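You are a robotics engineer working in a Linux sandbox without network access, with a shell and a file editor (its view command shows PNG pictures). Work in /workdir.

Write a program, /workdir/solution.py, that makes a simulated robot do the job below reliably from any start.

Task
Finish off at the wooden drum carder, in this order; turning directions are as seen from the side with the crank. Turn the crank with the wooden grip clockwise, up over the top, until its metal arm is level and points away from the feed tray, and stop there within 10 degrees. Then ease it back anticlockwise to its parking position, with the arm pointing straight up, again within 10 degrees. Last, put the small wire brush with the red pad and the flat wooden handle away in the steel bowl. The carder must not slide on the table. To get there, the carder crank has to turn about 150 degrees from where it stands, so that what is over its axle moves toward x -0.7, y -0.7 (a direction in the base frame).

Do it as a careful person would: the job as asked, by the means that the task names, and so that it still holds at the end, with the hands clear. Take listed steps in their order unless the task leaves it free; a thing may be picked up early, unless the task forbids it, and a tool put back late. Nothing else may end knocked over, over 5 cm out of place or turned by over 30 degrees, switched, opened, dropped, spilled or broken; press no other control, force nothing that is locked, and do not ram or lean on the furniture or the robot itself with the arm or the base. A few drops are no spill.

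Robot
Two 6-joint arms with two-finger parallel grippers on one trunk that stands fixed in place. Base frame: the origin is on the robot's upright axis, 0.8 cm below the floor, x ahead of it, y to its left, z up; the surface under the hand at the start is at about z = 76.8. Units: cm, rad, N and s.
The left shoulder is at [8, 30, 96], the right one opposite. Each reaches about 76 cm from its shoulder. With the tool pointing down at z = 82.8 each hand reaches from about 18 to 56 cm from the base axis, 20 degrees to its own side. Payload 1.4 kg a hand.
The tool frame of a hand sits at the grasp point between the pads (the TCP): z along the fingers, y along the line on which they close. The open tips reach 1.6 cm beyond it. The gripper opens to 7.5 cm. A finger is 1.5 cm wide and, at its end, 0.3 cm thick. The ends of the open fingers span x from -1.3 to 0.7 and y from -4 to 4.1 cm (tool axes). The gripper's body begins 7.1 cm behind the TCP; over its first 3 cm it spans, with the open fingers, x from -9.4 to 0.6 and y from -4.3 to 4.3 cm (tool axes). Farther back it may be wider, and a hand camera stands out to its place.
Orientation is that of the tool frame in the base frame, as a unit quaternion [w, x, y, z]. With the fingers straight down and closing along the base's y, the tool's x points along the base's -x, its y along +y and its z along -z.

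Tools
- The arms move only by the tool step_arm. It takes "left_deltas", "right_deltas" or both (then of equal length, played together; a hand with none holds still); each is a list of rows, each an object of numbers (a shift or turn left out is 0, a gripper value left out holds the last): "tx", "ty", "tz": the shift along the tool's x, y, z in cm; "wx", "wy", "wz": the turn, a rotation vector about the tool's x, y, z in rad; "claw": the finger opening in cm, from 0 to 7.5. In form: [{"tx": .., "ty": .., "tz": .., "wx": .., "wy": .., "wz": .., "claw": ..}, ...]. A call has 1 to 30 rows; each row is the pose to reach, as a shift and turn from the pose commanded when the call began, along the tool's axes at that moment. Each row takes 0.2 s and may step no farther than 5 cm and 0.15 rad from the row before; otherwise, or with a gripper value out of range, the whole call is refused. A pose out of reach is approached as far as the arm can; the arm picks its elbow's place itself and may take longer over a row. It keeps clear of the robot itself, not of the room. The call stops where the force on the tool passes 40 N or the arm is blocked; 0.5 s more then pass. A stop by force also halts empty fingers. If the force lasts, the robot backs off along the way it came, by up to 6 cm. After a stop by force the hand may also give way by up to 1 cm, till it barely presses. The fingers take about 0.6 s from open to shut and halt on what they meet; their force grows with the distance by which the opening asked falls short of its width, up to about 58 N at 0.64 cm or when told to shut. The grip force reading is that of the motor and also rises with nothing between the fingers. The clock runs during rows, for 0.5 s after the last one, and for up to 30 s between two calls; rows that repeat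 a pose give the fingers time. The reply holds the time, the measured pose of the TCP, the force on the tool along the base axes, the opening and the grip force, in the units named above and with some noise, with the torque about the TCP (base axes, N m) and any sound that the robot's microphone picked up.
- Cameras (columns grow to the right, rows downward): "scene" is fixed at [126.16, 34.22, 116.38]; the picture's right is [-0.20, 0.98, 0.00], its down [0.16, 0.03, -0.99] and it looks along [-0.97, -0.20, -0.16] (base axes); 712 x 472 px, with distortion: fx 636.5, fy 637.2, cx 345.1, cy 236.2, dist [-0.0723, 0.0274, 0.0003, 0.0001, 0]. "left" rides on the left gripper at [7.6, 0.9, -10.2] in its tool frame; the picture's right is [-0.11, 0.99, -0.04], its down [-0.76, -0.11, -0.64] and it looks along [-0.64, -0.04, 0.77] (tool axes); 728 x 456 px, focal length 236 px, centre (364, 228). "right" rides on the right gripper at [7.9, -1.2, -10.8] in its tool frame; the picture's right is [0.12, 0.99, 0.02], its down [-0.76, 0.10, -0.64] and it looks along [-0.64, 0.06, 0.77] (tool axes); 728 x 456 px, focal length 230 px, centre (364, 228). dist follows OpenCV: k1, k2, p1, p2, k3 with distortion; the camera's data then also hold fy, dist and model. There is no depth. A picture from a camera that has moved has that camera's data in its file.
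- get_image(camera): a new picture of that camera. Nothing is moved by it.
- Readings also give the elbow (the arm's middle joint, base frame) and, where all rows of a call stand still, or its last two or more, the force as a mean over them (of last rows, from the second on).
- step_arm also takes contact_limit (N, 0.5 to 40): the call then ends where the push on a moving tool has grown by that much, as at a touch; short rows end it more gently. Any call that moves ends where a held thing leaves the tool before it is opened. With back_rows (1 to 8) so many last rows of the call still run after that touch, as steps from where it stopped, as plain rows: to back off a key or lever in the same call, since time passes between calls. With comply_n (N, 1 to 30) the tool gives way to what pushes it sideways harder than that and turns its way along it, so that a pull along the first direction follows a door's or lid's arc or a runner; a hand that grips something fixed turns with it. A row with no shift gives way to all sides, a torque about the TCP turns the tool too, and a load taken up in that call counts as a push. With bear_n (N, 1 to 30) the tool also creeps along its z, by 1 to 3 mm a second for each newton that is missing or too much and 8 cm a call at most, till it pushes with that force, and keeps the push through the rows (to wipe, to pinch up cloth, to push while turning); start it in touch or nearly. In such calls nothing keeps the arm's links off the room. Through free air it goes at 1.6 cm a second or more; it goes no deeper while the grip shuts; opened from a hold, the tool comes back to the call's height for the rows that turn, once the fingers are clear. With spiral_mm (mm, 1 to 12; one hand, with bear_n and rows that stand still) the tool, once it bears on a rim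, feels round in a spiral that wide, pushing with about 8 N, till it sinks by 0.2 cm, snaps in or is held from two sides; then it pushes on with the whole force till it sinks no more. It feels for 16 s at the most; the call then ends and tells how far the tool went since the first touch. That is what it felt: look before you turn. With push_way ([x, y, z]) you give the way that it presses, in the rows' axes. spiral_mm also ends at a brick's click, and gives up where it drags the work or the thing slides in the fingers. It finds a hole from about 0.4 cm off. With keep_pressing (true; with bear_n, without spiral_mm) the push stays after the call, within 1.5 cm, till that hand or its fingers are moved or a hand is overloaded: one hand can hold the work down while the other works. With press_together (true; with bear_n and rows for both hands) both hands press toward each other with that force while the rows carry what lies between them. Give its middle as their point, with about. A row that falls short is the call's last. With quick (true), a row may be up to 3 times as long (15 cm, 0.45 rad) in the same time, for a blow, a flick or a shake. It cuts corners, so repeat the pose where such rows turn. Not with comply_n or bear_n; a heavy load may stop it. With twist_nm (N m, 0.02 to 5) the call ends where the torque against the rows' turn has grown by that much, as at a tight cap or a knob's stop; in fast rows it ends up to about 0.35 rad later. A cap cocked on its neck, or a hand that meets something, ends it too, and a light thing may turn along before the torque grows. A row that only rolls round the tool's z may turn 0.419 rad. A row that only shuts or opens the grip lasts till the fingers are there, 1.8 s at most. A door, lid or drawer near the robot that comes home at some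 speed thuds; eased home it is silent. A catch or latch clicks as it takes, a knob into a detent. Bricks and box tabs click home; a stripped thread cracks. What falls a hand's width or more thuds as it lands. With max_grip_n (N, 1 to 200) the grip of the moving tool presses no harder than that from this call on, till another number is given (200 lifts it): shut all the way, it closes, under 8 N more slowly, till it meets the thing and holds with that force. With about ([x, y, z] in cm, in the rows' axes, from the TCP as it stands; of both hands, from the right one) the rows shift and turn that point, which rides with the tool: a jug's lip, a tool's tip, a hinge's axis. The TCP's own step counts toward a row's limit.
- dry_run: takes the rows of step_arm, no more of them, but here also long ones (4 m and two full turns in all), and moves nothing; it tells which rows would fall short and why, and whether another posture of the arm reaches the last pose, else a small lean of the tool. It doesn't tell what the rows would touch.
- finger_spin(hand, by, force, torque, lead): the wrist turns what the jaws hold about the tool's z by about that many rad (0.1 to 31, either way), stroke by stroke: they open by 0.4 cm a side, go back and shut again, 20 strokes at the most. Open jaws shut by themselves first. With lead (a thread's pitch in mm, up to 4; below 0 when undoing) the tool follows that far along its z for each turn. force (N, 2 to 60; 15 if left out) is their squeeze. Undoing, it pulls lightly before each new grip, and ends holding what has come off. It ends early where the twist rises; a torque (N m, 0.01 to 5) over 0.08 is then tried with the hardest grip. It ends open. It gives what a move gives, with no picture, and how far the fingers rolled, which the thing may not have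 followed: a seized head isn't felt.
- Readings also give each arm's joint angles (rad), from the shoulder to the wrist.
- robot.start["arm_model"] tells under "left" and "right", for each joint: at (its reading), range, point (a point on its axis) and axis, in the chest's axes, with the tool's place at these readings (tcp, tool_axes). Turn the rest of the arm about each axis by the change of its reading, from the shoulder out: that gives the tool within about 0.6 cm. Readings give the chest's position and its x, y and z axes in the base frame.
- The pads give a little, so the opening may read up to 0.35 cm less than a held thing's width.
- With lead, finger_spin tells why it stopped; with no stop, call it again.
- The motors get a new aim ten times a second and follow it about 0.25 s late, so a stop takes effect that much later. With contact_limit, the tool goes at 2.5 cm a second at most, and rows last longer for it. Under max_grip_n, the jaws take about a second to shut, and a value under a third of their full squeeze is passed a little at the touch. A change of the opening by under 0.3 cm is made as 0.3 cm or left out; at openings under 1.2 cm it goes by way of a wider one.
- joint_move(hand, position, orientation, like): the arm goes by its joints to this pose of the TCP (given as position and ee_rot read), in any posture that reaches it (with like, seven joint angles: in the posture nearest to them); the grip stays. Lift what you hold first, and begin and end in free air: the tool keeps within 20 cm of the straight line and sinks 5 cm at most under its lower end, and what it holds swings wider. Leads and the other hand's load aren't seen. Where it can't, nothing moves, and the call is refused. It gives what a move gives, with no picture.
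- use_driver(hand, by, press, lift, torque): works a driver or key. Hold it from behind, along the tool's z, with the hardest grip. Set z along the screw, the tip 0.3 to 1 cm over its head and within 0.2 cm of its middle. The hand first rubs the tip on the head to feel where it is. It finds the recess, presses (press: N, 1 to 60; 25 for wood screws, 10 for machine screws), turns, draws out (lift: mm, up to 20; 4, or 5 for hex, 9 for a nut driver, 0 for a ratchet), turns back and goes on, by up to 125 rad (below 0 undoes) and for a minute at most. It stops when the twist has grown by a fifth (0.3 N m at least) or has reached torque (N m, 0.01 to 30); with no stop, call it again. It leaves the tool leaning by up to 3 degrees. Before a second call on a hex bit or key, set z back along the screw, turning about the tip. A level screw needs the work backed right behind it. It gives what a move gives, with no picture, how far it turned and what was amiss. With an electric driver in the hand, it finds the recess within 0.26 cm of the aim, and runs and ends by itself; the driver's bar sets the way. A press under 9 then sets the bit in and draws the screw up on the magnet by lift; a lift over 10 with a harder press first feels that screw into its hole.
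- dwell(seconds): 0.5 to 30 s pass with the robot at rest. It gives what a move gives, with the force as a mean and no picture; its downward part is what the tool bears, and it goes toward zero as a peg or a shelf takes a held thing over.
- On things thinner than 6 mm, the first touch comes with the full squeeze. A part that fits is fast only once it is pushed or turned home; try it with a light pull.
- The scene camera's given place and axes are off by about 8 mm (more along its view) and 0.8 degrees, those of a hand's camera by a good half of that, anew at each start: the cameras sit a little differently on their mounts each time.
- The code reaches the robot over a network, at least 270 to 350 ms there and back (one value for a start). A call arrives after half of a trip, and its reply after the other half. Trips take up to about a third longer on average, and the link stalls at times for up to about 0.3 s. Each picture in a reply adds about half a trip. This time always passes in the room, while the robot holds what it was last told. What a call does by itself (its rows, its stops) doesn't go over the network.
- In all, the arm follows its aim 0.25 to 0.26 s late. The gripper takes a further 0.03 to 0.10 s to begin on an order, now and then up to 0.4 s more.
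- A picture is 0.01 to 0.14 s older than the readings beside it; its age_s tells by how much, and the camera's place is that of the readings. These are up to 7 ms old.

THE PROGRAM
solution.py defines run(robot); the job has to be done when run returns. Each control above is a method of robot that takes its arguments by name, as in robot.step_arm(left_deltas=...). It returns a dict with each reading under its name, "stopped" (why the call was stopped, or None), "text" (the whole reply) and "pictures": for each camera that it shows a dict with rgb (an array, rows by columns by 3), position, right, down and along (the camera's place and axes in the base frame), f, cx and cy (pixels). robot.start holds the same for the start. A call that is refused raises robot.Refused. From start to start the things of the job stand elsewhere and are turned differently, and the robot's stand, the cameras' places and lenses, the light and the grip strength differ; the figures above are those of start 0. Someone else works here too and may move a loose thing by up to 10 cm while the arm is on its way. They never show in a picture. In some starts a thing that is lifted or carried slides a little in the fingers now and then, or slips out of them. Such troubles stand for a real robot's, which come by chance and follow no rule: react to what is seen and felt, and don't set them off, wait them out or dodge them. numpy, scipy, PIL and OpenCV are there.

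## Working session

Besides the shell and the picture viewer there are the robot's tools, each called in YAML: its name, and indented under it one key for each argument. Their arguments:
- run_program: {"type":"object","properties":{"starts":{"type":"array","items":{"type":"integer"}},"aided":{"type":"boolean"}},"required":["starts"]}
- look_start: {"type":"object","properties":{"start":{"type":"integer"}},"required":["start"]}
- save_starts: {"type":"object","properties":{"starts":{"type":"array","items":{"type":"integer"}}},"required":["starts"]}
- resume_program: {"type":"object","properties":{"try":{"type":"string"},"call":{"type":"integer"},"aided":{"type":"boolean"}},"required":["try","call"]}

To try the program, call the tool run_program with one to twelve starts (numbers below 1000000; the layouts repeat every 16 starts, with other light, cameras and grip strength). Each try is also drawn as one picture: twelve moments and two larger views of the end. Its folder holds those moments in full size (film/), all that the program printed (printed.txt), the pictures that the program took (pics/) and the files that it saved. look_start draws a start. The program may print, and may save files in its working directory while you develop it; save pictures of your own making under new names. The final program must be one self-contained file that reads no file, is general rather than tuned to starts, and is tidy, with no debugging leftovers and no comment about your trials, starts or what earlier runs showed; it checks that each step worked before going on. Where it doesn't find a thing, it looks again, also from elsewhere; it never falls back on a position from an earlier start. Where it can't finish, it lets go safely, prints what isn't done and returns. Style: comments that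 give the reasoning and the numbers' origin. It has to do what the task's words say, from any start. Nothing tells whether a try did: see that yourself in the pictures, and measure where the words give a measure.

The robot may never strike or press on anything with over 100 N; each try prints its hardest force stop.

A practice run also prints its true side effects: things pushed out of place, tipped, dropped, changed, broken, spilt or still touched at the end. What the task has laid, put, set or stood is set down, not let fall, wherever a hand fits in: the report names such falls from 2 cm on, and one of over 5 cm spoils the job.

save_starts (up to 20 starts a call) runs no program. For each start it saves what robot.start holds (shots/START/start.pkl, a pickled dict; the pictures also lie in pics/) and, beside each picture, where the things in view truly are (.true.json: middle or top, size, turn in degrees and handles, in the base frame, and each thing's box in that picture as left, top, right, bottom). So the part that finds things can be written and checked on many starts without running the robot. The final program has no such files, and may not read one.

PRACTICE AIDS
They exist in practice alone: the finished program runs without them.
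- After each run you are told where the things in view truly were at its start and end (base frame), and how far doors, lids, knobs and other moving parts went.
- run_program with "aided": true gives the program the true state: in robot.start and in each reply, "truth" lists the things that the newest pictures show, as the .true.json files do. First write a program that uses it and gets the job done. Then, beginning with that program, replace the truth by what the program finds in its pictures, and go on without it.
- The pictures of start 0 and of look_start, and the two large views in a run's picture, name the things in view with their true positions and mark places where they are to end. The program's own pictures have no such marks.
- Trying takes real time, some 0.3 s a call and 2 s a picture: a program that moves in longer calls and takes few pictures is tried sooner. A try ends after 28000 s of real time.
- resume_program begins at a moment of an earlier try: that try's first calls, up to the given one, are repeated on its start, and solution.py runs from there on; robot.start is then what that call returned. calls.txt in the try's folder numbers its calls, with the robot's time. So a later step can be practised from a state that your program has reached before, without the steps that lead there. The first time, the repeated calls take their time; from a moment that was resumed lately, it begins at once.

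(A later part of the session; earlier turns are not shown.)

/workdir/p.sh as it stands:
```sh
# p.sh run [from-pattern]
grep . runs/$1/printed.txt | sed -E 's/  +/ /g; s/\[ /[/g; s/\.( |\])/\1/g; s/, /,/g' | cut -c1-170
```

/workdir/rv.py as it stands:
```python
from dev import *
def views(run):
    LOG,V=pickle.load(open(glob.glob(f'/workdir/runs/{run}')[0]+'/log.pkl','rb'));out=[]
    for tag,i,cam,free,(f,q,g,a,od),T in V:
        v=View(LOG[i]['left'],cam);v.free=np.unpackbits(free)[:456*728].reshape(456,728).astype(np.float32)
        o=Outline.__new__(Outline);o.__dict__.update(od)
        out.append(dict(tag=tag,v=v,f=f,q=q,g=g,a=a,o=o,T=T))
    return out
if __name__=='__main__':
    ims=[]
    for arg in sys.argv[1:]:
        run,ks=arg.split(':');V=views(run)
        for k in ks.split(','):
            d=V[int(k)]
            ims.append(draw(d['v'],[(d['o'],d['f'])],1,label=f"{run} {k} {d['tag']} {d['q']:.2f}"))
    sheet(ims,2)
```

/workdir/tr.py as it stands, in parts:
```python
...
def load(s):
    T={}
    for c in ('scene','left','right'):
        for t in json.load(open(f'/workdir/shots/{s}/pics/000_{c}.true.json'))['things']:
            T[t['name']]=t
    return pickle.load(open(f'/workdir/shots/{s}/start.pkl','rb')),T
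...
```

```bash
cd /workdir && python3 su.py 010; sh p.sh 010_start39 | head -40
```

```text
010_start5 first_sight 91 | find_90 87 | see 88 85 77 79 81 68 78 | bowl search 91 86 | brush search 89 81 | brush 81 78 69 | bowl 88 74 74 74
   crank .51/.24(+1.5) .61/.24(+.0) .59/.27(-.1) .58/.27(-1.9) .59/.27(-2.4) .60/.20(-.9) .60/.22(-.2) piv -0 -1 -1 -0 -1 -0 touch T1.34 T1.99  [ 0. 0.44 0.25 0.13 -0.49 -0.34]
010_start12 first_sight 91 | find_89 88 | see 88 88 84 80 79 74 81 | bowl search 81 78 38 | brush search 89 88 89 | brush 75 80 64 82 82 68 | bowl 72 72 69 76
   crank .56/.27(+.0) .64/.26(-.5) .64/.32(-.6) .64/.35(-.7) .63/.34(-1.2) .66/.25(+.0) .67/.24(+.0) piv 0 0 -1 -1 -1 -0 -1 touch T-0.26 T-0.14 T0.76  [-0. -0.05 0.19 0.49 2.04 2.04]
      c66 STOPPED stopped in row 6 (left hand): the held thing left the tool;  TRUE [39.8, -1.7, 77.3] -125.0 0
      c116 MOVED brush [57.9, 17.5, 84.0] [57.9, 18.3, 83.8]
010_start32 first_sight 90 | find_88 84 | see 87 85 80 77 76 79 86 | bowl search 90 88 | brush search 89 88 | brush 86 77 75 | bowl 88 61 70 83
   crank .52/.30(+.5) .63/.26(+.0) .65/.31(-.4) .63/.37(-2.0) .62/.37(-2.0) .65/.26(-.5) .66/.25(-.2) piv -1 -0 -1 -1 -1 -2 touch T0.63 T1.  [ 0. 0.27 0.34 4.07 -0.54 -0.91]
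010_start34 first_sight 90 | find_90 86 | see 86 78 77 78 78 64 76 | bowl search 78 83 | brush search 89 83 | brush 82 71 83 84 68 | bowl 76 74 69 76
   crank .55/.29(+.0) .70/.25(+.0) .64/.30(-1.3) .65/.27(-2.1) .64/.27(-2.1) .68/.29(-.6) .72/.32(-.4) piv -0 0 1 1 0 0 touch T-0.15 T1.34  [0. 0.12 0.19 1.88 1.12 4.98]
      c54 MOVED brush [43.0, 1.4, 77.3] [37.8, -0.8, 77.3]
      c99 MOVED brush [60.0, 10.6, 84.0] [60.3, 10.0, 83.7]
010_start39 first_sight 90 | find_90 87 | see 87 71 72 69 67 49 67 | bowl search 73 68 68 | brush search 88 84 76 | brush 85 75 69 83 79 76 | bowl 77 33 63 77
   crank .53/.25(+.5) .64/.21(+.5) .56/.26(-1.8) .56/.18(-.1) .57/.19(-.1) .50/.24(+2.1) .64/.27(-.9) piv 5 5 1 1 1 -1 touch T1.49 T1.28 T1.74  [-0. 0.06 -0.17 -3.23 -0.65 -0.29]
      Backing off: the fingers missed the brush's handle.
      c99 MOVED brush [63.7, 17.4, 83.8] [63.0, 17.5, 83.4]
010_start40 first_sight 90 | find_89 88 | see 88 76 77 77 77 60 75 | bowl search 91 82 | brush search 86 87 | brush 80 74 65 | bowl 72 65 69 79
   crank .45/.22(+1.0) .56/.20(+.0) .53/.23(-1.6) .54/.22(-1.0) .54/.23(-1.0) .51/.20(-.1) .54/.19(-.6) piv 4 4 1 1 0 0 touch T0.44 T1.04  [-0. 0.31 -0.14 1.27 -0.61 0.93]
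      c86 MOVED brush [54.7, 3.7, 83.8] [55.2, 4.3, 83.6]
010_start47 first_sight 89 | find_89 85 | see 86 79 78 80 79 59 66 | bowl search 83 80 80 82 78 82 75 | brush search 88 87 89 89 83 78 61 | brush 83 79 70 85 78 63 86 83 70 84 82 69 83 75 70 80 78 74 | bowl 60 61 47 76
   crank .58/.34(+.5) .70/.29(+.5) .64/.35(-.1) .64/.33(-2.9) .63/.35(-2.9) .68/.29(-.2) .72/.35(+.1) piv 4 7 7 -3 -2 -1 -0 touch T1.4 T1.42 T1.14 T1.57 T1.96 T1.48 T1.62  [-0. 0.14 -0.41 -4.11 0.44 0.77]
      Backing off: the brush has been moved from between the fingers.
      Backing off: the brush has been moved from between the fingers.
      Backing off: the brush has been moved from between the fingers.
      c125 STOPPED stopped in row 6 (left hand): the held thing left the tool;  TRUE [46.5, 2.6, 77.4] -114.0 0
      c144 STOPPED stopped in row 1 (left hand): the force on the tool passed its limit at 40 N (the readings are from after the stop);  TRUE [48.8, 1.4, 77
010_start48 first_sight 90 | find_89 88 | see 90 87 83 78 78 81 88 | bowl search 89 82 | brush search 89 88 | brush 83 81 78 | bowl 86 66 75 78
   crank .54/.26(+.0) .64/.25(-.5) .63/.33(-1.3) .60/.33(-.7) .61/.34(-.7) .65/.23(-.7) .63/.24(+.0) piv -2 -1 -0 -1 -1 -1 touch T0.12 T1.05  [-0. -0.02 0.33 5.3 -0.75 -0.51]
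      c90 MOVED brush [59.9, 30.3, 84.9] [59.5, 30.7, 84.6]
c5 #0 carder first_sight s20 q=0.90 vis=1.00 [0.3 0.8 -3.1][-1 1 3] 
c5 #1 carder first_sight s20 q=0.90 vis=1.00 [0.3 0.8 -3.1][-1 1 3] 
c7 #2 carder find_carder s4 q=0.90 vis=1.00 [1.2 -1 -0.6][-1 0 1] 
c9 #3 carder find_carder s4 q=0.87 vis=0.75 [1.3 -2.7 0.6][-0 -1 -1] 
c10 #4 carder see s3 q=0.87 vis=0.75 [1.1 -2.4 0.4][-0 -0 -0] 
c10 see True 0.53/0.25 at 60.5 TRUE 60.0
c12 #5 carder see s3 q=0.71 vis=0.37 [1 -2.3 0.8][-0 -0 -1] 
c12 see True 0.64/0.21 at 60.5 TRUE 60.0
c16 grip 0 -> 2.59 TRUE [41.3,0.5,77.0] -131.0 0
c17 #6 carder see s3 q=0.72 vis=0.31 [1.1 -2.3 1 ][-0 -0 -1] 
c17 see True 0.56/0.26 at 59.0 TRUE 60.8
c27 turn_to -88.8 TRUE -89.4 open 2.59 offs [-0 0.06 -0.17 -3.23 -0.65 -0.29]
c28 #7 carder see s3 q=0.69 vis=0.24 [1.4 -1.9 1 ][-3 -0 -1] 
c28 see True 0.56/0.18 at -89.5 TRUE -89.4
c29 #8 carder see s3 q=0.67 vis=0.24 [1.4 -1.9 1 ][-3 -0 -1] 
c29 see True 0.57/0.19 at -89.5 TRUE -89.4
Done: turning the crank level.
c36 turn_to 6.8 TRUE 6.9 open 2.59 offs [-0 0.06 -0.17 -3.23 -0.65 -0.29]
c37 #9 carder see s3 q=0.49 vis=0.11 [1.3 -2 1 ][1 -0 -0] 
c37 see False 0.50/0.24 at 9.0 TRUE 6.9
c39 grip 7.5 -> 7.47 TRUE [41.3,0.5,77.0] -131.0 0
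c41 #10 carder see s3 q=0.67 vis=0.22 [1.5 -2.2 0.8][-1 -0 -1] 
c41 see True 0.64/0.27 at 6.0 TRUE 6.9
Done: parking the crank.
c43 #11 bowl search s26 q=0.37 vis=0.65 [84.2 -6.1 80.4][-48 0 -1] TRUE [60.5,13.7,80.4] -130.0 0
c43 #12 bowl search s26 q=0.73 vis=1.00 [63.3 12.7 80 ][-136 0 1] TRUE [60.5,13.7,80.4] -130.0 0
c43 #13 brush search s3 q=0.20 vis=1.00 [59.4 12.7 82.9][-38 32 -4] TRUE [41.3,0.5,77.0] -131.0 0
c43 #14 brush search s24 q=0.88 vis=1.00 [43.7 -0.1 77.1][-131 0 1] TRUE [41.3,0.5,77.0] -131.0 0
c44 grip 5.5 -> 5.48 TRUE [41.3,0.5,77.0] -131.0 0
c44 plan_picking [-3.1 -0.4 1.6][177 10 164]
c46 #15 brush see_brush s12.5 q=0.85 vis=0.63 [42.9 -1.1 76.8][-131 -1 -0] TRUE [41.3,0.5,77.0] -131.0 0
c48 #16 brush see_brush s12.5 q=0.75 vis=0.96 [42.7 -1.1 76.6][-131 -1 0] TRUE [41.3,0.5,77.0] -131.0 0
c56 touch_down True [0.46 -0.76 1.49] TRUE [41.4,0.4,77.0] -131.0 0 TRUE [60.5,13.7,80.4] -130.0 0
c57 #17 brush see_brush s12.5 q=0.69 vis=0.92 [42.7 -1.1 76.5][-132 -1 1] TRUE [41.4,0.4,77.0] -131.0 0
c58 grip 0 -> 0.0 TRUE [43.5,-1.6,77.0] -135.0 0
Backing off: the fingers missed the brush's handle.
c59 grip 2.0 -> 2.0 TRUE [43.5,-1.6,77.0] -135.0 0
c61 grip 7.5 -> 7.44 TRUE [43.5,-1.6,77.0] -135.0 0
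c63 #18 bowl search s26 q=0.68 vis=1.00 [63.3 12.8 79.9][-3 -1 -1] TRUE [60.5,13.7,80.4] -130.0 0
c63 #19 bowl search s26 q=0.67 vis=1.00 [63.6 12.4 79.7][-154 1 1] TRUE [60.5,13.7,80.4] -130.0 0
```

```bash
cd /workdir && sh p.sh 010_start47 | cut -c1-210 | sed -n '18,140p'
```

```text
c38 turn_to -0.6 TRUE -2.3 open 2.59 offs [-0 0.14 -0.41 -4.11 0.44 0.77]
c39 #9 carder see s3 q=0.59 vis=0.17 [2 -3.2 0.6][1 0 -1] 
c39 see True 0.68/0.29 at -2.5 TRUE -2.3
c44 turn_to -1.1 TRUE -1.1 open 2.59 offs [-0 0.14 -0.41 -4.11 0.44 0.77]
c46 grip 7.5 -> 7.5 TRUE [42.3,3.6,77.4] -122.0 0
c48 #10 carder see s3 q=0.66 vis=0.29 [2.1 -3.2 0.5][1 -0 -1] 
c48 see True 0.72/0.35 at -1.0 TRUE -1.1
Done: parking the crank.
c50 #11 bowl search s26 q=0.68 vis=0.95 [62.3 19.6 79.9][66 -0 -1] TRUE [58.9,19.4,80.7] -126.0 0
c50 #12 bowl search s26 q=0.83 vis=0.95 [62.5 19.6 79.8][170 1 0] TRUE [58.9,19.4,80.7] -126.0 0
c50 #13 brush search s3 q=0.22 vis=1.00 [60.5 21.8 83.2][-3 44 -5] TRUE [42.3,3.6,77.4] -122.0 0
c50 #14 brush search s24 q=0.88 vis=1.00 [45.4 3.9 77 ][-123 0 1] TRUE [42.3,3.6,77.4] -122.0 0
c51 grip 5.5 -> 5.5 TRUE [42.3,3.6,77.4] -122.0 0
c51 plan_picking [-2.8 -0.2 1.7][180 0 172]
c53 #15 brush see_brush s12.5 q=0.83 vis=0.69 [44.8 2.8 76.5][-122 0 -0] TRUE [42.3,3.6,77.4] -122.0 0
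c55 #16 brush see_brush s12.5 q=0.79 vis=0.98 [44.7 2.7 76.4][-122 -1 1] TRUE [42.3,3.6,77.4] -122.0 0
c63 touch_down True [0.21 -0.3 1.4 ] TRUE [42.3,3.6,77.4] -122.0 0 TRUE [58.9,19.4,80.7] -126.0 0
c64 #17 brush see_brush s12.5 q=0.70 vis=0.33 [50.2 11.7 76.3][58 -0 -0] TRUE [42.3,3.6,77.4] -122.0 0
Backing off: the brush has been moved from between the fingers.
c65 grip 7.5 -> 7.48 TRUE [42.3,3.6,77.4] -122.0 0
c67 grip 7.5 -> 7.5 TRUE [42.3,3.6,77.4] -122.0 0
c69 #18 bowl search s26 q=0.59 vis=0.95 [62 19.5 80.3][-92 -1 0] TRUE [58.9,19.4,80.7] -126.0 0
c69 #19 bowl search s26 q=0.80 vis=0.94 [62.5 19.7 79.9][-138 1 1] TRUE [58.9,19.4,80.7] -126.0 0
c69 #20 brush search s3 q=0.34 vis=1.00 [59.7 16.7 83.3][-7 45 -6] TRUE [42.3,3.6,77.4] -122.0 0
c69 #21 brush search s24 q=0.87 vis=1.00 [45.4 4 77.1][-122 0 1] TRUE [42.3,3.6,77.4] -122.0 0
c70 grip 5.5 -> 5.5 TRUE [42.3,3.6,77.4] -122.0 0
c70 plan_picking [-2.8 -0.2 1.7][180 0 172]
c72 #22 brush see_brush s12.5 q=0.85 vis=0.68 [44.9 2.6 76.7][-122 -0 -0] TRUE [42.3,3.6,77.4] -122.0 0
c74 #23 brush see_brush s12.5 q=0.78 vis=0.99 [44.7 2.7 76.5][-122 -1 0] TRUE [42.3,3.6,77.4] -122.0 0
c82 touch_down True [0.3 -0.49 1.42] TRUE [42.3,3.6,77.4] -122.0 0 TRUE [58.9,19.4,80.7] -126.0 0
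c83 #24 brush see_brush s12.5 q=0.63 vis=0.33 [50.1 11.5 76.3][58 -0 -0] TRUE [42.3,3.6,77.4] -122.0 0
Backing off: the brush has been moved from between the fingers.
c84 grip 7.5 -> 7.5 TRUE [42.3,3.6,77.4] -122.0 0
c86 grip 7.5 -> 7.5 TRUE [42.3,3.6,77.4] -122.0 0
c88 #25 bowl search s26 q=0.58 vis=0.95 [61.8 19.4 80.4][-78 -1 -0] TRUE [58.9,19.4,80.7] -126.0 0
c88 #26 bowl search s26 q=0.80 vis=0.94 [62.5 19.7 79.7][-24 -1 0] TRUE [58.9,19.4,80.7] -126.0 0
c88 #27 brush search s3 q=0.26 vis=1.00 [54.8 22.4 83 ][16 42 -6] TRUE [42.3,3.6,77.4] -122.0 0
c88 #28 brush search s24 q=0.89 vis=1.00 [45.4 3.9 77 ][-122 0 1] TRUE [42.3,3.6,77.4] -122.0 0
c89 grip 5.5 -> 5.5 TRUE [42.3,3.6,77.4] -122.0 0
c89 plan_picking [-2.8 0 1.7][180 0 180]
c91 #29 brush see_brush s12.5 q=0.86 vis=0.80 [44.8 2.7 76.5][-122 -0 0] TRUE [42.3,3.6,77.4] -122.0 0
c93 #30 brush see_brush s12.5 q=0.83 vis=1.00 [44.6 2.8 76.3][-122 -1 0] TRUE [42.3,3.6,77.4] -122.0 0
c102 touch_down True [0.51 -0.47 1.14] TRUE [42.3,3.6,77.4] -122.0 0 TRUE [58.9,19.4,80.7] -126.0 0
c103 #31 brush see_brush s12.5 q=0.70 vis=0.32 [50 11.9 76.2][58 -0 -0] TRUE [42.3,3.6,77.4] -122.0 0
Backing off: the brush has been moved from between the fingers.
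c104 grip 7.5 -> 7.5 TRUE [42.3,3.6,77.4] -122.0 0
c106 grip 7.5 -> 7.5 TRUE [42.3,3.6,77.4] -122.0 0
c108 #32 bowl search s26 q=0.62 vis=0.95 [61.7 19.5 80.5][-110 -1 1] TRUE [58.9,19.4,80.7] -126.0 0
c108 #33 bowl search s26 q=0.82 vis=0.94 [62.5 19.8 79.8][-79 -0 1] TRUE [58.9,19.4,80.7] -126.0 0
c108 #34 brush search s3 q=0.26 vis=1.00 [60.1 17.2 83.1][-9 43 -6] TRUE [42.3,3.6,77.4] -122.0 0
c108 #35 brush search s24 q=0.89 vis=1.00 [45.5 4 77 ][-122 0 1] TRUE [42.3,3.6,77.4] -122.0 0
c109 grip 5.5 -> 5.5 TRUE [42.3,3.6,77.4] -122.0 0
c109 plan_picking [-2.8 -0.2 1.7][180 0 172]
c111 #36 brush see_brush s12.5 q=0.84 vis=0.68 [44.9 2.7 76.6][-122 -0 0] TRUE [42.3,3.6,77.4] -122.0 0
c113 #37 brush see_brush s12.5 q=0.82 vis=1.00 [44.7 2.7 76.5][-122 -0 0] TRUE [42.3,3.6,77.4] -122.0 0
c121 touch_down True [0.31 -0.64 1.57] TRUE [42.3,3.6,77.4] -122.0 0 TRUE [58.9,19.4,80.7] -126.0 0
c122 #38 brush see_brush s12.5 q=0.69 vis=0.91 [44.5 2.7 76.4][-122 0 0] TRUE [42.3,3.6,77.4] -122.0 0
c123 grip 0 -> 2.34 TRUE [43.4,2.9,77.6] -123.0 4
c124 bring PIV 4
c124 aim [0 -4.2 6.9][90 30 -20] grasp [-2.6 -0.2 1.7][180 0 172]
c125 STOPPED stopped in row 6 (left hand): the held thing left the tool; the commanded pose is now the measured one TRUE [46.5,2.6,77.4] -114.0 0
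Backing off: the left arm was stopped (stopped in row 6 (left hand): the held thing left the tool; the commanded pose is now the measured one).
c126 grip 2.0 -> 1.99 TRUE [46.5,2.6,77.4] -114.0 0
c128 grip 7.5 -> 7.5 TRUE [46.5,2.6,77.4] -114.0 0
c130 #39 bowl search s26 q=0.66 vis=0.98 [62 19.6 80.2][-10 -0 -1] TRUE [58.9,19.4,80.7] -126.0 0
c130 #40 bowl search s26 q=0.78 vis=0.95 [62.5 19.7 79.8][-128 0 1] TRUE [58.9,19.4,80.7] -126.0 0
c130 #41 brush search s3 q=0.26 vis=1.00 [60.3 22 82.7][2 31 0] TRUE [46.5,2.6,77.4] -114.0 0
c130 #42 brush search s24 q=0.83 vis=1.00 [49.7 3 77.1][-115 0 1] TRUE [46.5,2.6,77.4] -114.0 0
c131 grip 5.5 -> 5.5 TRUE [46.5,2.6,77.4] -114.0 0
c131 plan_picking [-2.8 -0.4 1.6][-180 0 164]
c133 #43 brush see_brush s12.5 q=0.83 vis=0.59 [49.3 1.7 76.8][-114 -0 -0] TRUE [46.5,2.6,77.4] -114.0 0
c135 #44 brush see_brush s12.5 q=0.75 vis=0.84 [49.2 1.7 76.6][-114 -0 0] TRUE [46.5,2.6,77.4] -114.0 0
c142 touch_down True [0.49 -0.08 1.96] TRUE [46.5,2.6,77.4] -114.0 0 TRUE [58.9,19.4,80.7] -126.0 0
c143 #45 brush see_brush s12.5 q=0.70 vis=0.90 [49.1 1.8 76.5][-114 -0 1] TRUE [46.5,2.6,77.4] -114.0 0
c144 STOPPED stopped in row 1 (left hand): the force on the tool passed its limit at 40 N (the readings are from after the stop); the commanded pose is now the measured o
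Backing off: the left arm was stopped (stopped in row 1 (left hand): the force on the tool passed its limit at 40 N (the readings are from after the stop); the commanded 
c145 grip 2.9699999999999998 -> 2.97 TRUE [48.8,1.4,77.4] -125.0 0
c147 grip 7.5 -> 7.47 TRUE [48.8,1.4,77.4] -125.0 0
c149 #46 bowl search s26 q=0.61 vis=0.94 [61.6 19.5 80.4][-41 -1 -1] TRUE [58.9,19.4,80.7] -126.0 0
c149 #47 bowl search s26 q=0.82 vis=0.94 [62.5 19.8 79.6][-33 -1 0] TRUE [58.9,19.4,80.7] -126.0 0
c149 #48 brush search s3 q=0.22 vis=1.00 [60.8 22.5 82.8][-5 39 3] TRUE [48.8,1.4,77.4] -125.0 0
c149 #49 brush search s24 q=0.78 vis=1.00 [51.8 2.1 77.1][-125 -0 1] TRUE [48.8,1.4,77.4] -125.0 0
c150 grip 5.5 -> 5.47 TRUE [48.8,1.4,77.4] -125.0 0
c150 plan_picking [-2.6 -0.2 1.7][-179 -8 172]
c152 #50 brush see_brush s12.5 q=0.80 vis=0.80 [51.4 0.6 76.6][-125 -0 -0] TRUE [48.8,1.4,77.4] -125.0 0
c154 #51 brush see_brush s12.5 q=0.78 vis=0.94 [51.3 0.6 76.5][-125 -1 -0] TRUE [48.8,1.4,77.4] -125.0 0
c162 touch_down True [0.02 -0.26 1.48] TRUE [48.8,1.4,77.4] -125.0 0 TRUE [58.9,19.4,80.7] -126.0 0
c163 #52 brush see_brush s12.5 q=0.74 vis=0.75 [51.2 0.7 76.6][-125 -1 0] TRUE [48.8,1.4,77.4] -125.0 0
c164 grip 0 -> 2.31 TRUE [49.4,1.1,77.7] -124.0 7
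c165 bring PIV 7
c165 aim [1.1 -4.2 6.6][105 30 -10] grasp [-2.5 -0.2 1.7][-179 -8 172]
c167 bring PIV 7
c172 bring PIV -3
c173 #53 bowl see_bowl s12.5 q=0.23 vis=0.34 [61.5 18.5 79.7][-41 0 0] TRUE [58.9,19.4,80.7] -126.0 0
c173 #54 bowl see_bowl s12.5 q=0.60 vis=0.33 [61.4 18.9 79.4][167 0 -0] TRUE [58.9,19.4,80.7] -126.0 0
c173 see_bowl there PIV -3
c173 aim [1.1 -4.2 6.6][105 30 -10] grasp [-2.5 -0.2 1.7][-179 -8 172]
c174 bring PIV -2
c175 #55 bowl see_bowl s12.5 q=0.31 vis=0.29 [61.6 19.1 79.3][30 -0 -0] TRUE [58.9,19.4,80.7] -126.0 0
c175 #56 bowl see_bowl s12.5 q=0.61 vis=0.30 [61.7 18.8 79.4][-11 0 0] TRUE [58.9,19.4,80.7] -126.0 0
c175 see_bowl there PIV -2
c176 bring PIV -1
c177 #57 bowl see_bowl s12.5 q=0.31 vis=0.27 [61.4 19.1 79.3][52 -0 -0] TRUE [58.9,19.4,80.7] -126.0 0
c177 #58 bowl see_bowl s12.5 q=0.47 vis=0.32 [61.6 18.8 79.5][104 -0 0] TRUE [58.9,19.4,80.7] -126.0 0
c177 see_bowl there PIV -1
c178 bring PIV -0
c179 #59 bowl see_bowl s12.5 q=0.53 vis=0.48 [61.1 18.8 78.9][163 0 -0] TRUE [58.9,19.4,80.7] -126.0 0
c179 #60 bowl see_bowl s12.5 q=0.76 vis=0.51 [60.8 18.7 79.6][-23 0 0] TRUE [58.9,19.4,80.7] -126.0 0
c179 see_bowl there PIV -0
c189 touch_down True [0.52 -0.14 1.62] TRUE [60.6,15.0,84.0] 105.0 33 TRUE [59.1,19.4,80.8] -127.0 1
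c190 grip 4.3100000000000005 -> 4.3 TRUE [60.2,15.0,83.8] 107.0 37
c192 grip 7.5 -> 7.5 TRUE [60.2,15.0,83.8] 107.0 37
c194 #61 bowl search s26 q=0.75 vis=1.00 [62.6 19.2 79.6][48 -0 -1] TRUE [59.0,19.5,80.7] -127.0 0
c194 #62 bowl search s26 q=0.69 vis=1.00 [63 18.5 79.1][-38 -2 0] TRUE [59.0,19.5,80.7] -127.0 0
c194 #63 brush search s3 q=0.61 vis=1.00 [65.1 13.4 81.2][114 21 -7] TRUE [60.2,15.0,83.8] 107.0 37
c194 #64 brush search s24 q=0.43 vis=1.00 [68.1 11.2 77 ][120 -0 -1] TRUE [60.2,15.0,83.8] 107.0 37
Done: putting the brush in the bowl.
END [373.8,194] TRUE [60.2,15.0,83.8] 107.0 37 TRUE [59.0,19.5,80.7] -127.0 0
```

```bash
cd /workdir && cat rc.py; python3 rc.py 3 500 456 010_start47:17,38,45,52 010_start39:17 010_start5:17; python3 - <<'E'
import pickle,numpy as np
np.set_printoptions(suppress=True,precision=2,linewidth=200)
c=pickle.load(open('runs/010_start39/calls.pkl','rb'))
for i in list(range(28,40))+list(range(47,60)): x=c[i];print(i+1,x['time_s'],x['left_position'],x['left_ft_force'],x['left_grip_width'])
c=pickle.load(open('runs/010_start47/calls.pkl','rb'))
for i in list(range(134,146)): x=c[i];print(i+1,x['time_s'],x['left_position'],x['left_ft_force'],x['left_grip_width'],x['left_joint angles'])
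E
```

```text
from rv import *
ims=[];cols=int(sys.argv[1]);W,H=int(sys.argv[2]),int(sys.argv[3])
for arg in sys.argv[4:]:
    run,ks=arg.split(':');V=views(run)
    for k in ks.split(','):
        d=V[int(k)];v=d['v'];px,_=v.lay(d['o'],d['f'])
        P=np.clip(px,0,(728,456));c=(P.min(0)+P.max(0))/2;s=max(((P.max(0)-P.min(0))+30)/(W,H))
        M=np.array([[-s,0,c[0]+s*W/2],[0,-s,c[1]+s*H/2]])
        im=(np.clip(np.exp(v.log)-15,0,255)*(.8+.2*v.free[...,None])+(1-v.free[...,None])*[0,0,30]).astype(np.uint8)[...,::-1]
        im=cv2.warpAffine(im,M,(W,H),flags=cv2.WARP_INVERSE_MAP|cv2.INTER_CUBIC)
        for x,y in np.clip((c-px)/s+(W/2,H/2),-9999,9999): cv2.circle(im,(int(x*16),int(y*16)),16,(0,255,0),-1,cv2.LINE_AA,4)
        cv2.putText(im,f"{run} {k} {d['tag']} {d['q']:.2f}",(3,13),0,.45,(0,255,255));ims.append(im)
sheet(ims,cols)
29 None None None None
30 None None None None
31 58.1 [55.07, -15.68, 89.99] [3.2, -5.8, -6.2] 2.59
32 61.0 [55.58, -15.25, 91.71] [-4.4, -1.4, -3.3] 2.59
33 63.8 [56.62, -14.49, 93.61] [-16.1, 5.4, -0.8] 2.63
34 66.5 [60.44, -11.33, 96.69] [-7.5, 3.2, 0.5] 2.63
35 67.9 [62.32, -9.89, 96.75] [-11.7, 8.1, 1.5] 2.63
36 69.3 [62.24, -9.89, 96.74] [-8.0, 5.1, -0.5] 2.63
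37 71.7 [62.24, -9.91, 96.76] [-5.1, 2.7, -0.9] 2.59
38 None None None None
39 73.7 [62.25, -9.89, 96.76] [-5.4, 3.6, -2.3] 2.59
40 76.8 [62.19, -9.94, 96.76] [-0.2, -0.2, 0.9] 7.47
48 97.5 [43.51, 2.94, 81.02] [-6.4, 4.4, 1.5] 5.48
49 None None None None
50 100.2 [43.61, 2.35, 79.33] [-5.3, 5.0, 2.0] 5.48
51 101.3 [43.51, 2.31, 79.06] [-2.8, 2.7, 1.5] 5.48
52 102.3 [43.46, 2.36, 78.45] [-2.3, 2.1, 1.5] 5.48
53 103.4 [43.63, 2.19, 78.26] [-1.9, 2.5, 0.9] 5.48
54 104.4 [43.68, 2.11, 77.97] [2.7, -1.5, 1.5] 5.48
55 105.5 [43.76, 2.01, 77.79] [0.9, 0.2, 2.7] 5.48
56 106.5 [43.76, 2.01, 77.76] [-1.3, 1.0, 5.1] 5.48
57 107.9 [43.87, 1.78, 77.97] [-4.4, 3.7, 0.6] 5.48
58 None None None None
59 111.2 [44.21, 1.56, 78.38] [-0.3, 0.9, 2.3] 0.0
60 113.2 [44.19, 1.59, 78.29] [-0.6, 2.2, 1.4] 2.0
135 263.6 [48.54, 5.55, 81.27] [-7.3, 6.1, 0.4] 5.5 [0.63, 0.752, 0.0, 1.511, 0.588, 1.632, -1.393]
136 None None None None None
137 266.2 [48.54, 5.36, 79.33] [-1.7, 1.7, 1.9] 5.5 [0.632, 0.855, 0.0, 1.388, 0.693, 1.625, -1.384]
138 267.3 [48.52, 5.43, 78.91] [0.2, 0.0, 0.9] 5.5 [0.63, 0.864, 0.0, 1.388, 0.688, 1.623, -1.382]
139 268.3 [48.59, 5.32, 78.6] [-0.6, 1.2, 1.2] 5.5 [0.632, 0.873, 0.0, 1.388, 0.677, 1.625, -1.382]
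140 269.4 [48.65, 5.26, 78.31] [-1.0, 1.5, 1.8] 5.5 [0.632, 0.88, 0.0, 1.388, 0.668, 1.623, -1.382]
141 270.4 [48.66, 5.24, 78.12] [-0.7, 0.2, 2.7] 5.5 [0.632, 0.883, 0.0, 1.389, 0.663, 1.625, -1.382]
142 271.5 [48.67, 5.25, 78.11] [-2.4, 2.6, 3.7] 5.5 [0.632, 0.883, 0.0, 1.388, 0.665, 1.625, -1.382]
143 272.8 [48.87, 5.23, 78.43] [-3.1, 1.8, -0.7] 5.5 [0.628, 0.883, 0.0, 1.374, 0.677, 1.623, -1.382]
144 None None None None None
145 275.1 [48.94, 5.18, 78.77] [0.2, 0.2, 0.4] 0.97 [0.632, 0.876, 0.0, 1.375, 0.677, 1.632, -1.381]
146 277.2 [48.94, 5.19, 78.75] [-0.9, 1.5, 0.6] 2.97 [0.63, 0.878, 0.0, 1.374, 0.677, 1.63, -1.381]
```

View /workdir/v/a.png

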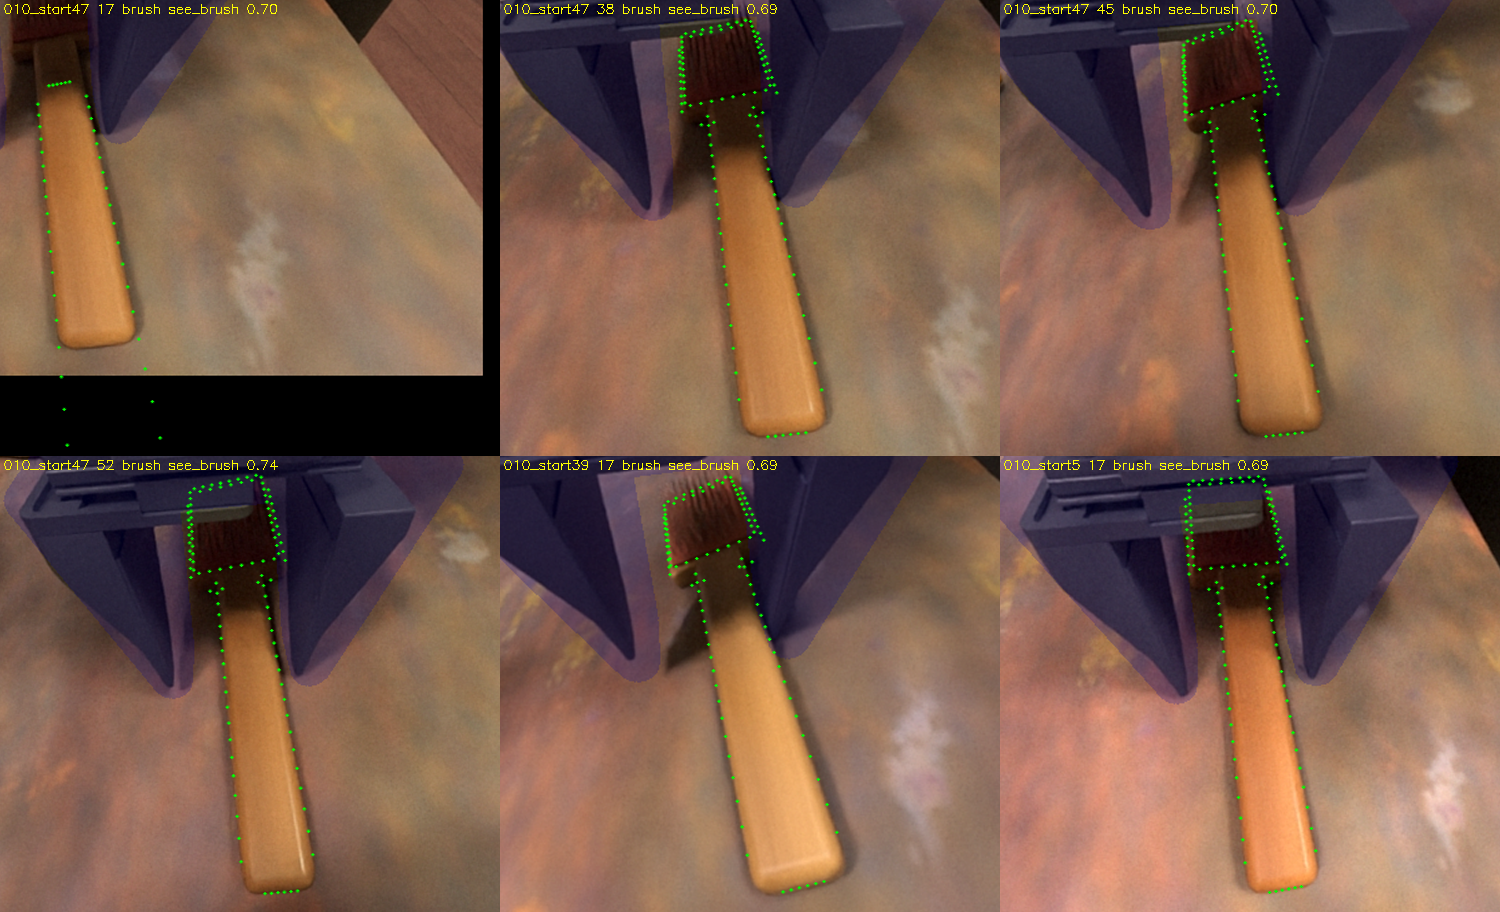

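```bash
cd /workdir && export OMP_NUM_THREADS=1 && cat > t12.py <<'E'
import pickle,numpy as np,glob,re,sys
from scipy.optimize import least_squares
np.set_printoptions(suppress=True,precision=0,linewidth=200)
for d in sorted(glob.glob('runs/0'+sys.argv[1]+'_*')):
    try: c=pickle.load(open(d+'/calls.pkl','rb'))
    except Exception: continue
    P=[];
    for x in c:
        w=x['left_grip_width']
        if w is None: continue
        if 2<w<3.2: P.append(x['left_position'])
        elif P: break
    P=np.array(P);u=np.linalg.svd(P[:,:2]-P[:,:2].mean(0))[2][0];u*=np.sign(u[0]);Q=np.c_[P[:,:2]@u,P[:,2]]
    v=least_squares(lambda v:np.linalg.norm(Q-v,axis=1)-8.5,Q[0]-(7.4,4.2)).x
    a=np.degrees(np.arctan2(*(Q-v).T));a=a[np.r_[True,np.abs(np.diff(a))>.2]]
    print(d[5:],' '.join(f'{x:.0f}' for x in a))
E
python3 t12.py '0[89]'; python3 t12.py 10
```

```text
008_start0 63 47 24 -4 -35 -61 -77 -86 -90 -89 -76 -56 -26 -10 -3 -1 0 -1 -2
008_start11 59 41 16 -10 -36 -56 -75 -84 -87 -87 -87 -72 -52 -29 -10 -3 -0 -1 -3
008_start13 62 48 26 -5 -32 -57 -75 -84 -88 -89 -74 -52 -27 -11 -3 1 -0 -1
008_start14 60 46 23 -7 -36 -58 -73 -83 -87 -89 -88 -76 -55 -28 -13 -2 1 0 0 -0
008_start15 59 44 21 -7 -34 -56 -73 -84 -88 -91 -91 -91 -79 -58 -34 -10 -3 -0 -2
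008_start21 61 47 25 -7 -35 -55 -74 -82 -86 -89 -89 -75 -57 -33 -14 -2 1 0
009_start11 59 42 17 -8 -37 -58 -74 -84 -87 -90 -91 -76 -56 -35 -13 -4 -0 -2
009_start22 61 44 19 -9 -38 -60 -76 -85 -88 -89 -89 -76 -56 -34 -9 -1 1 0 1 2 1 1
009_start23 59 42 20 -6 -32 -54 -72 -83 -88 -88 -77 -60 -32 -10 -2 -1 -2 -1 -1 0 1 2 2 1 0
009_start24 61 50 26 -5 -33 -56 -75 -84 -88 -89 -88 -89 -79 -57 -31 -12 -2 2 1 1 2 3 2 2 1
009_start25 60 46 22 -7 -35 -57 -74 -82 -87 -89 -78 -57 -34 -13 -2 0 -1 -0 1 2 1 1 0
009_start26 60 47 23 -7 -33 -58 -76 -83 -88 -89 -88 -75 -52 -28 -12 -3 1 0 1 0 -1
009_start31 58 41 19 -10 -35 -54 -69 -79 -87 -89 -77 -59 -33 -9 -1 0 -1 -1
009_start32 63 47 23 -4 -35 -60 -77 -86 -89 -89 -76 -55 -26 -10 -3 -1 0 -1 1 1 2 2 1 0
010_start12 61 47 24 -6 -35 -57 -75 -84 -89 -91 -91 -78 -58 -32 -11 -2 1 0 -0
010_start32 63 47 23 -3 -35 -60 -78 -86 -90 -90 -77 -56 -27 -11 -4 -1 0 -0 0 1 2 2 1 1
010_start34 62 44 21 -5 -33 -54 -73 -86 -90 -90 -78 -59 -35 -10 -3 -0 -2 -1 -0 -0 1 1 0 -1
010_start39 61 44 18 -6 -30 -53 -75 -85 -90 -89 -78 -65 -49 -8 8 7
010_start40 61 48 25 -6 -32 -59 -77 -83 -86 -89 -77 -54 -28 -12 -3 2 1 1
010_start47 60 42 19 -7 -33 -53 -72 -83 -88 -90 -90 -90 -76 -57 -35 -11 -4 -0 -1 -1 1 0 -0
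010_start48 63 47 22 -5 -35 -61 -76 -84 -90 -89 -77 -56 -28 -9 -2 0 -0 1 2 1 1
010_start5 61 48 22 -7 -35 -56 -71 -83 -86 -88 -89 -89 -76 -57 -33 -12 -3 1 -0 1 1 1 0
```

```bash
cd /workdir && python3 - <<'E'
import pickle,numpy as np
for r,a,b in (('010_start39',14,38),('009_start23',14,42)):
  c=pickle.load(open(f'runs/{r}/calls.pkl','rb'))
  for i in range(a,b):
    x=c[i]
    if x['time_s']: print(i+1,x['time_s'],x['left_position'],x['left_ft_force'],x['left_grip_width'],x['left_joint angles'])
E
ls runs/010_start39/film; sed -n '28,38p' runs/010_start39/calls.txt | cut -c1-200
```

```text
15 25.5 [67.34, -5.64, 93.13] [-8.2, 4.3, 0.7] 7.51 [0.431, 1.072, 0.0, 0.977, -0.241, 1.133, -0.082]
16 26.6 [67.33, -5.83, 92.5] [-11.8, 5.1, 1.1] 7.51 [0.433, 1.089, 0.0, 0.956, -0.22, 1.131, -0.08]
17 28.8 [67.1, -6.06, 92.37] [-4.2, 3.8, 0.6] 2.59 [0.436, 1.087, 0.0, 0.958, -0.218, 1.127, -0.079]
19 32.6 [65.9, -6.95, 94.25] [4.9, 1.0, -1.9] 2.59 [0.464, 1.023, 0.0, 1.007, -0.204, 1.166, -0.079]
20 35.4 [63.47, -8.9, 96.31] [10.1, -5.0, 0.3] 2.59 [0.518, 0.93, 0.0, 1.112, -0.234, 1.225, -0.075]
21 38.3 [60.66, -11.18, 96.77] [7.2, -2.7, 0.5] 2.59 [0.583, 0.867, 0.0, 1.215, -0.283, 1.29, -0.066]
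22 41.1 [58.05, -13.35, 95.69] [0.2, 2.7, 2.7] 2.59 [0.642, 0.845, 0.0, 1.306, -0.358, 1.347, -0.042]
23 44.0 [56.11, -14.96, 93.51] [-3.9, 5.4, 4.0] 2.59 [0.689, 0.857, 0.0, 1.382, -0.457, 1.395, -0.033]
24 46.4 [54.93, -15.92, 90.44] [1.5, 0.4, 2.1] 2.59 [0.716, 0.906, 0.0, 1.417, -0.531, 1.408, -0.019]
25 48.0 [54.76, -16.05, 89.0] [-1.9, 2.4, 2.1] 2.59 [0.719, 0.934, 0.0, 1.426, -0.569, 1.408, -0.019]
26 49.5 [54.78, -16.04, 88.33] [-0.9, 1.2, 2.9] 2.59 [0.717, 0.949, 0.0, 1.428, -0.585, 1.408, -0.019]
27 50.9 [54.79, -16.05, 88.37] [-4.8, 4.8, 1.0] 2.59 [0.717, 0.948, 0.0, 1.428, -0.585, 1.41, -0.017]
28 53.2 [54.88, -15.96, 88.37] [-2.9, 2.1, -0.1] 2.59 [0.716, 0.948, 0.0, 1.428, -0.585, 1.41, -0.017]
31 58.1 [55.07, -15.68, 89.99] [3.2, -5.8, -6.2] 2.59 [0.709, 0.911, 0.0, 1.396, -0.482, 1.403, -0.019]
32 61.0 [55.58, -15.25, 91.71] [-4.4, -1.4, -3.3] 2.59 [0.688, 0.887, 0.0, 1.328, -0.351, 1.358, -0.01]
33 63.8 [56.62, -14.49, 93.61] [-16.1, 5.4, -0.8] 2.63 [0.649, 0.883, 0.0, 1.237, -0.23, 1.285, 0.016]
34 66.5 [60.44, -11.33, 96.69] [-7.5, 3.2, 0.5] 2.63 [0.567, 0.89, 0.0, 1.133, -0.171, 1.218, -0.024]
35 67.9 [62.32, -9.89, 96.75] [-11.7, 8.1, 1.5] 2.63 [0.529, 0.923, 0.0, 1.079, -0.162, 1.196, -0.033]
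36 69.3 [62.24, -9.89, 96.74] [-8.0, 5.1, -0.5] 2.63 [0.529, 0.925, 0.0, 1.075, -0.155, 1.19, -0.033]
37 71.7 [62.24, -9.91, 96.76] [-5.1, 2.7, -0.9] 2.59 [0.529, 0.923, 0.0, 1.075, -0.155, 1.19, -0.033]
15 25.4 [66.59, -5.14, 92.76] [-15.6, 7.8, -0.8] 7.5 [0.445, 1.126, 0.0, 0.707, 0.197, 1.176, -0.183]
16 26.6 [66.69, -5.28, 92.57] [-6.6, 2.9, -0.2] 7.5 [0.445, 1.143, 0.0, 0.675, 0.215, 1.178, -0.176]
17 27.6 [66.64, -5.27, 92.3] [1.4, -0.3, 2.0] 7.5 [0.447, 1.15, 0.0, 0.668, 0.222, 1.178, -0.178]
18 29.8 [66.34, -5.47, 92.16] [-6.4, 3.5, 0.1] 2.6 [0.45, 1.15, 0.0, 0.665, 0.237, 1.176, -0.182]
20 33.5 [65.19, -6.55, 94.12] [11.7, -4.1, -0.8] 2.6 [0.482, 1.086, 0.0, 0.719, 0.237, 1.22, -0.178]
21 36.4 [63.05, -8.26, 95.83] [9.9, -2.9, 0.5] 2.6 [0.529, 0.997, 0.0, 0.824, 0.208, 1.269, -0.164]
22 39.2 [60.17, -10.58, 96.35] [7.5, -1.3, 2.3] 2.6 [0.593, 0.918, 0.0, 0.949, 0.154, 1.33, -0.136]
23 42.0 [57.25, -12.96, 95.1] [2.6, 1.2, 2.7] 2.6 [0.658, 0.874, 0.0, 1.08, 0.065, 1.384, -0.096]
24 44.8 [55.42, -14.45, 92.89] [2.4, -0.2, 4.5] 2.6 [0.702, 0.869, 0.0, 1.183, -0.045, 1.422, -0.079]
25 47.2 [54.46, -15.27, 90.46] [0.9, 0.8, 2.8] 2.6 [0.723, 0.892, 0.0, 1.243, -0.126, 1.438, -0.066]
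26 48.9 [54.23, -15.43, 88.95] [1.9, -2.1, 2.2] 2.6 [0.726, 0.915, 0.0, 1.258, -0.161, 1.435, -0.063]
27 50.3 [54.2, -15.49, 88.12] [-6.0, 6.5, 2.8] 2.6 [0.726, 0.929, 0.0, 1.264, -0.176, 1.433, -0.063]
28 51.7 [54.26, -15.43, 88.19] [-0.3, 0.6, -0.7] 2.6 [0.726, 0.927, 0.0, 1.264, -0.176, 1.435, -0.063]
29 54.0 [54.26, -15.42, 88.18] [0.2, 0.4, 0.1] 2.6 [0.726, 0.929, 0.0, 1.264, -0.176, 1.435, -0.063]
32 58.7 [54.52, -15.08, 89.66] [-3.9, 2.7, -4.9] 2.6 [0.716, 0.915, 0.0, 1.201, -0.068, 1.426, -0.065]
33 61.5 [55.23, -14.47, 92.0] [-2.0, -3.2, -4.0] 2.6 [0.693, 0.906, 0.0, 1.108, 0.056, 1.388, -0.066]
34 64.3 [57.35, -12.73, 94.97] [-7.7, 1.8, -1.0] 2.6 [0.637, 0.911, 0.0, 0.988, 0.166, 1.323, -0.077]
35 66.6 [59.64, -10.88, 96.23] [-7.4, 1.9, -2.1] 2.6 [0.588, 0.934, 0.0, 0.911, 0.201, 1.283, -0.108]
36 68.0 [60.56, -10.15, 96.3] [-15.3, 6.4, -2.0] 2.6 [0.567, 0.955, 0.0, 0.871, 0.22, 1.264, -0.115]
37 69.3 [60.7, -10.04, 96.36] [-6.1, 1.8, -1.5] 2.6 [0.565, 0.956, 0.0, 0.867, 0.218, 1.264, -0.119]
38 70.7 [60.59, -10.18, 96.35] [-13.5, 8.4, -2.5] 2.6 [0.567, 0.956, 0.0, 0.866, 0.222, 1.26, -0.117]
39 73.0 [60.63, -10.14, 96.39] [-7.7, 3.9, -1.4] 2.6 [0.565, 0.956, 0.0, 0.866, 0.223, 1.262, -0.117]
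41 75.2 [60.71, -10.06, 96.4] [-7.4, 4.6, -2.3] 2.6 [0.564, 0.963, 0.0, 0.846, 0.239, 1.258, -0.117]
42 76.5 [60.78, -9.97, 96.39] [-6.6, 0.5, -1.2] 2.6 [0.562, 0.965, 0.0, 0.845, 0.241, 1.257, -0.119]
00_0s.png
01_21s.png
02_33s.png
03_49s.png
04_61s.png
05_77s.png
06_89s.png
07_106s.png
08_122s.png
09_150s.png
10_169s.png
11_196s.png
28 53.6 s get_image
29 54.6 s get_image
30 58.1 s step_arm
31 61.0 s step_arm
32 63.8 s step_arm
33 66.5 s step_arm
34 67.9 s step_arm
35 69.3 s step_arm
36 71.7 s dwell
37 72.0 s get_image
38 73.7 s step_arm
```

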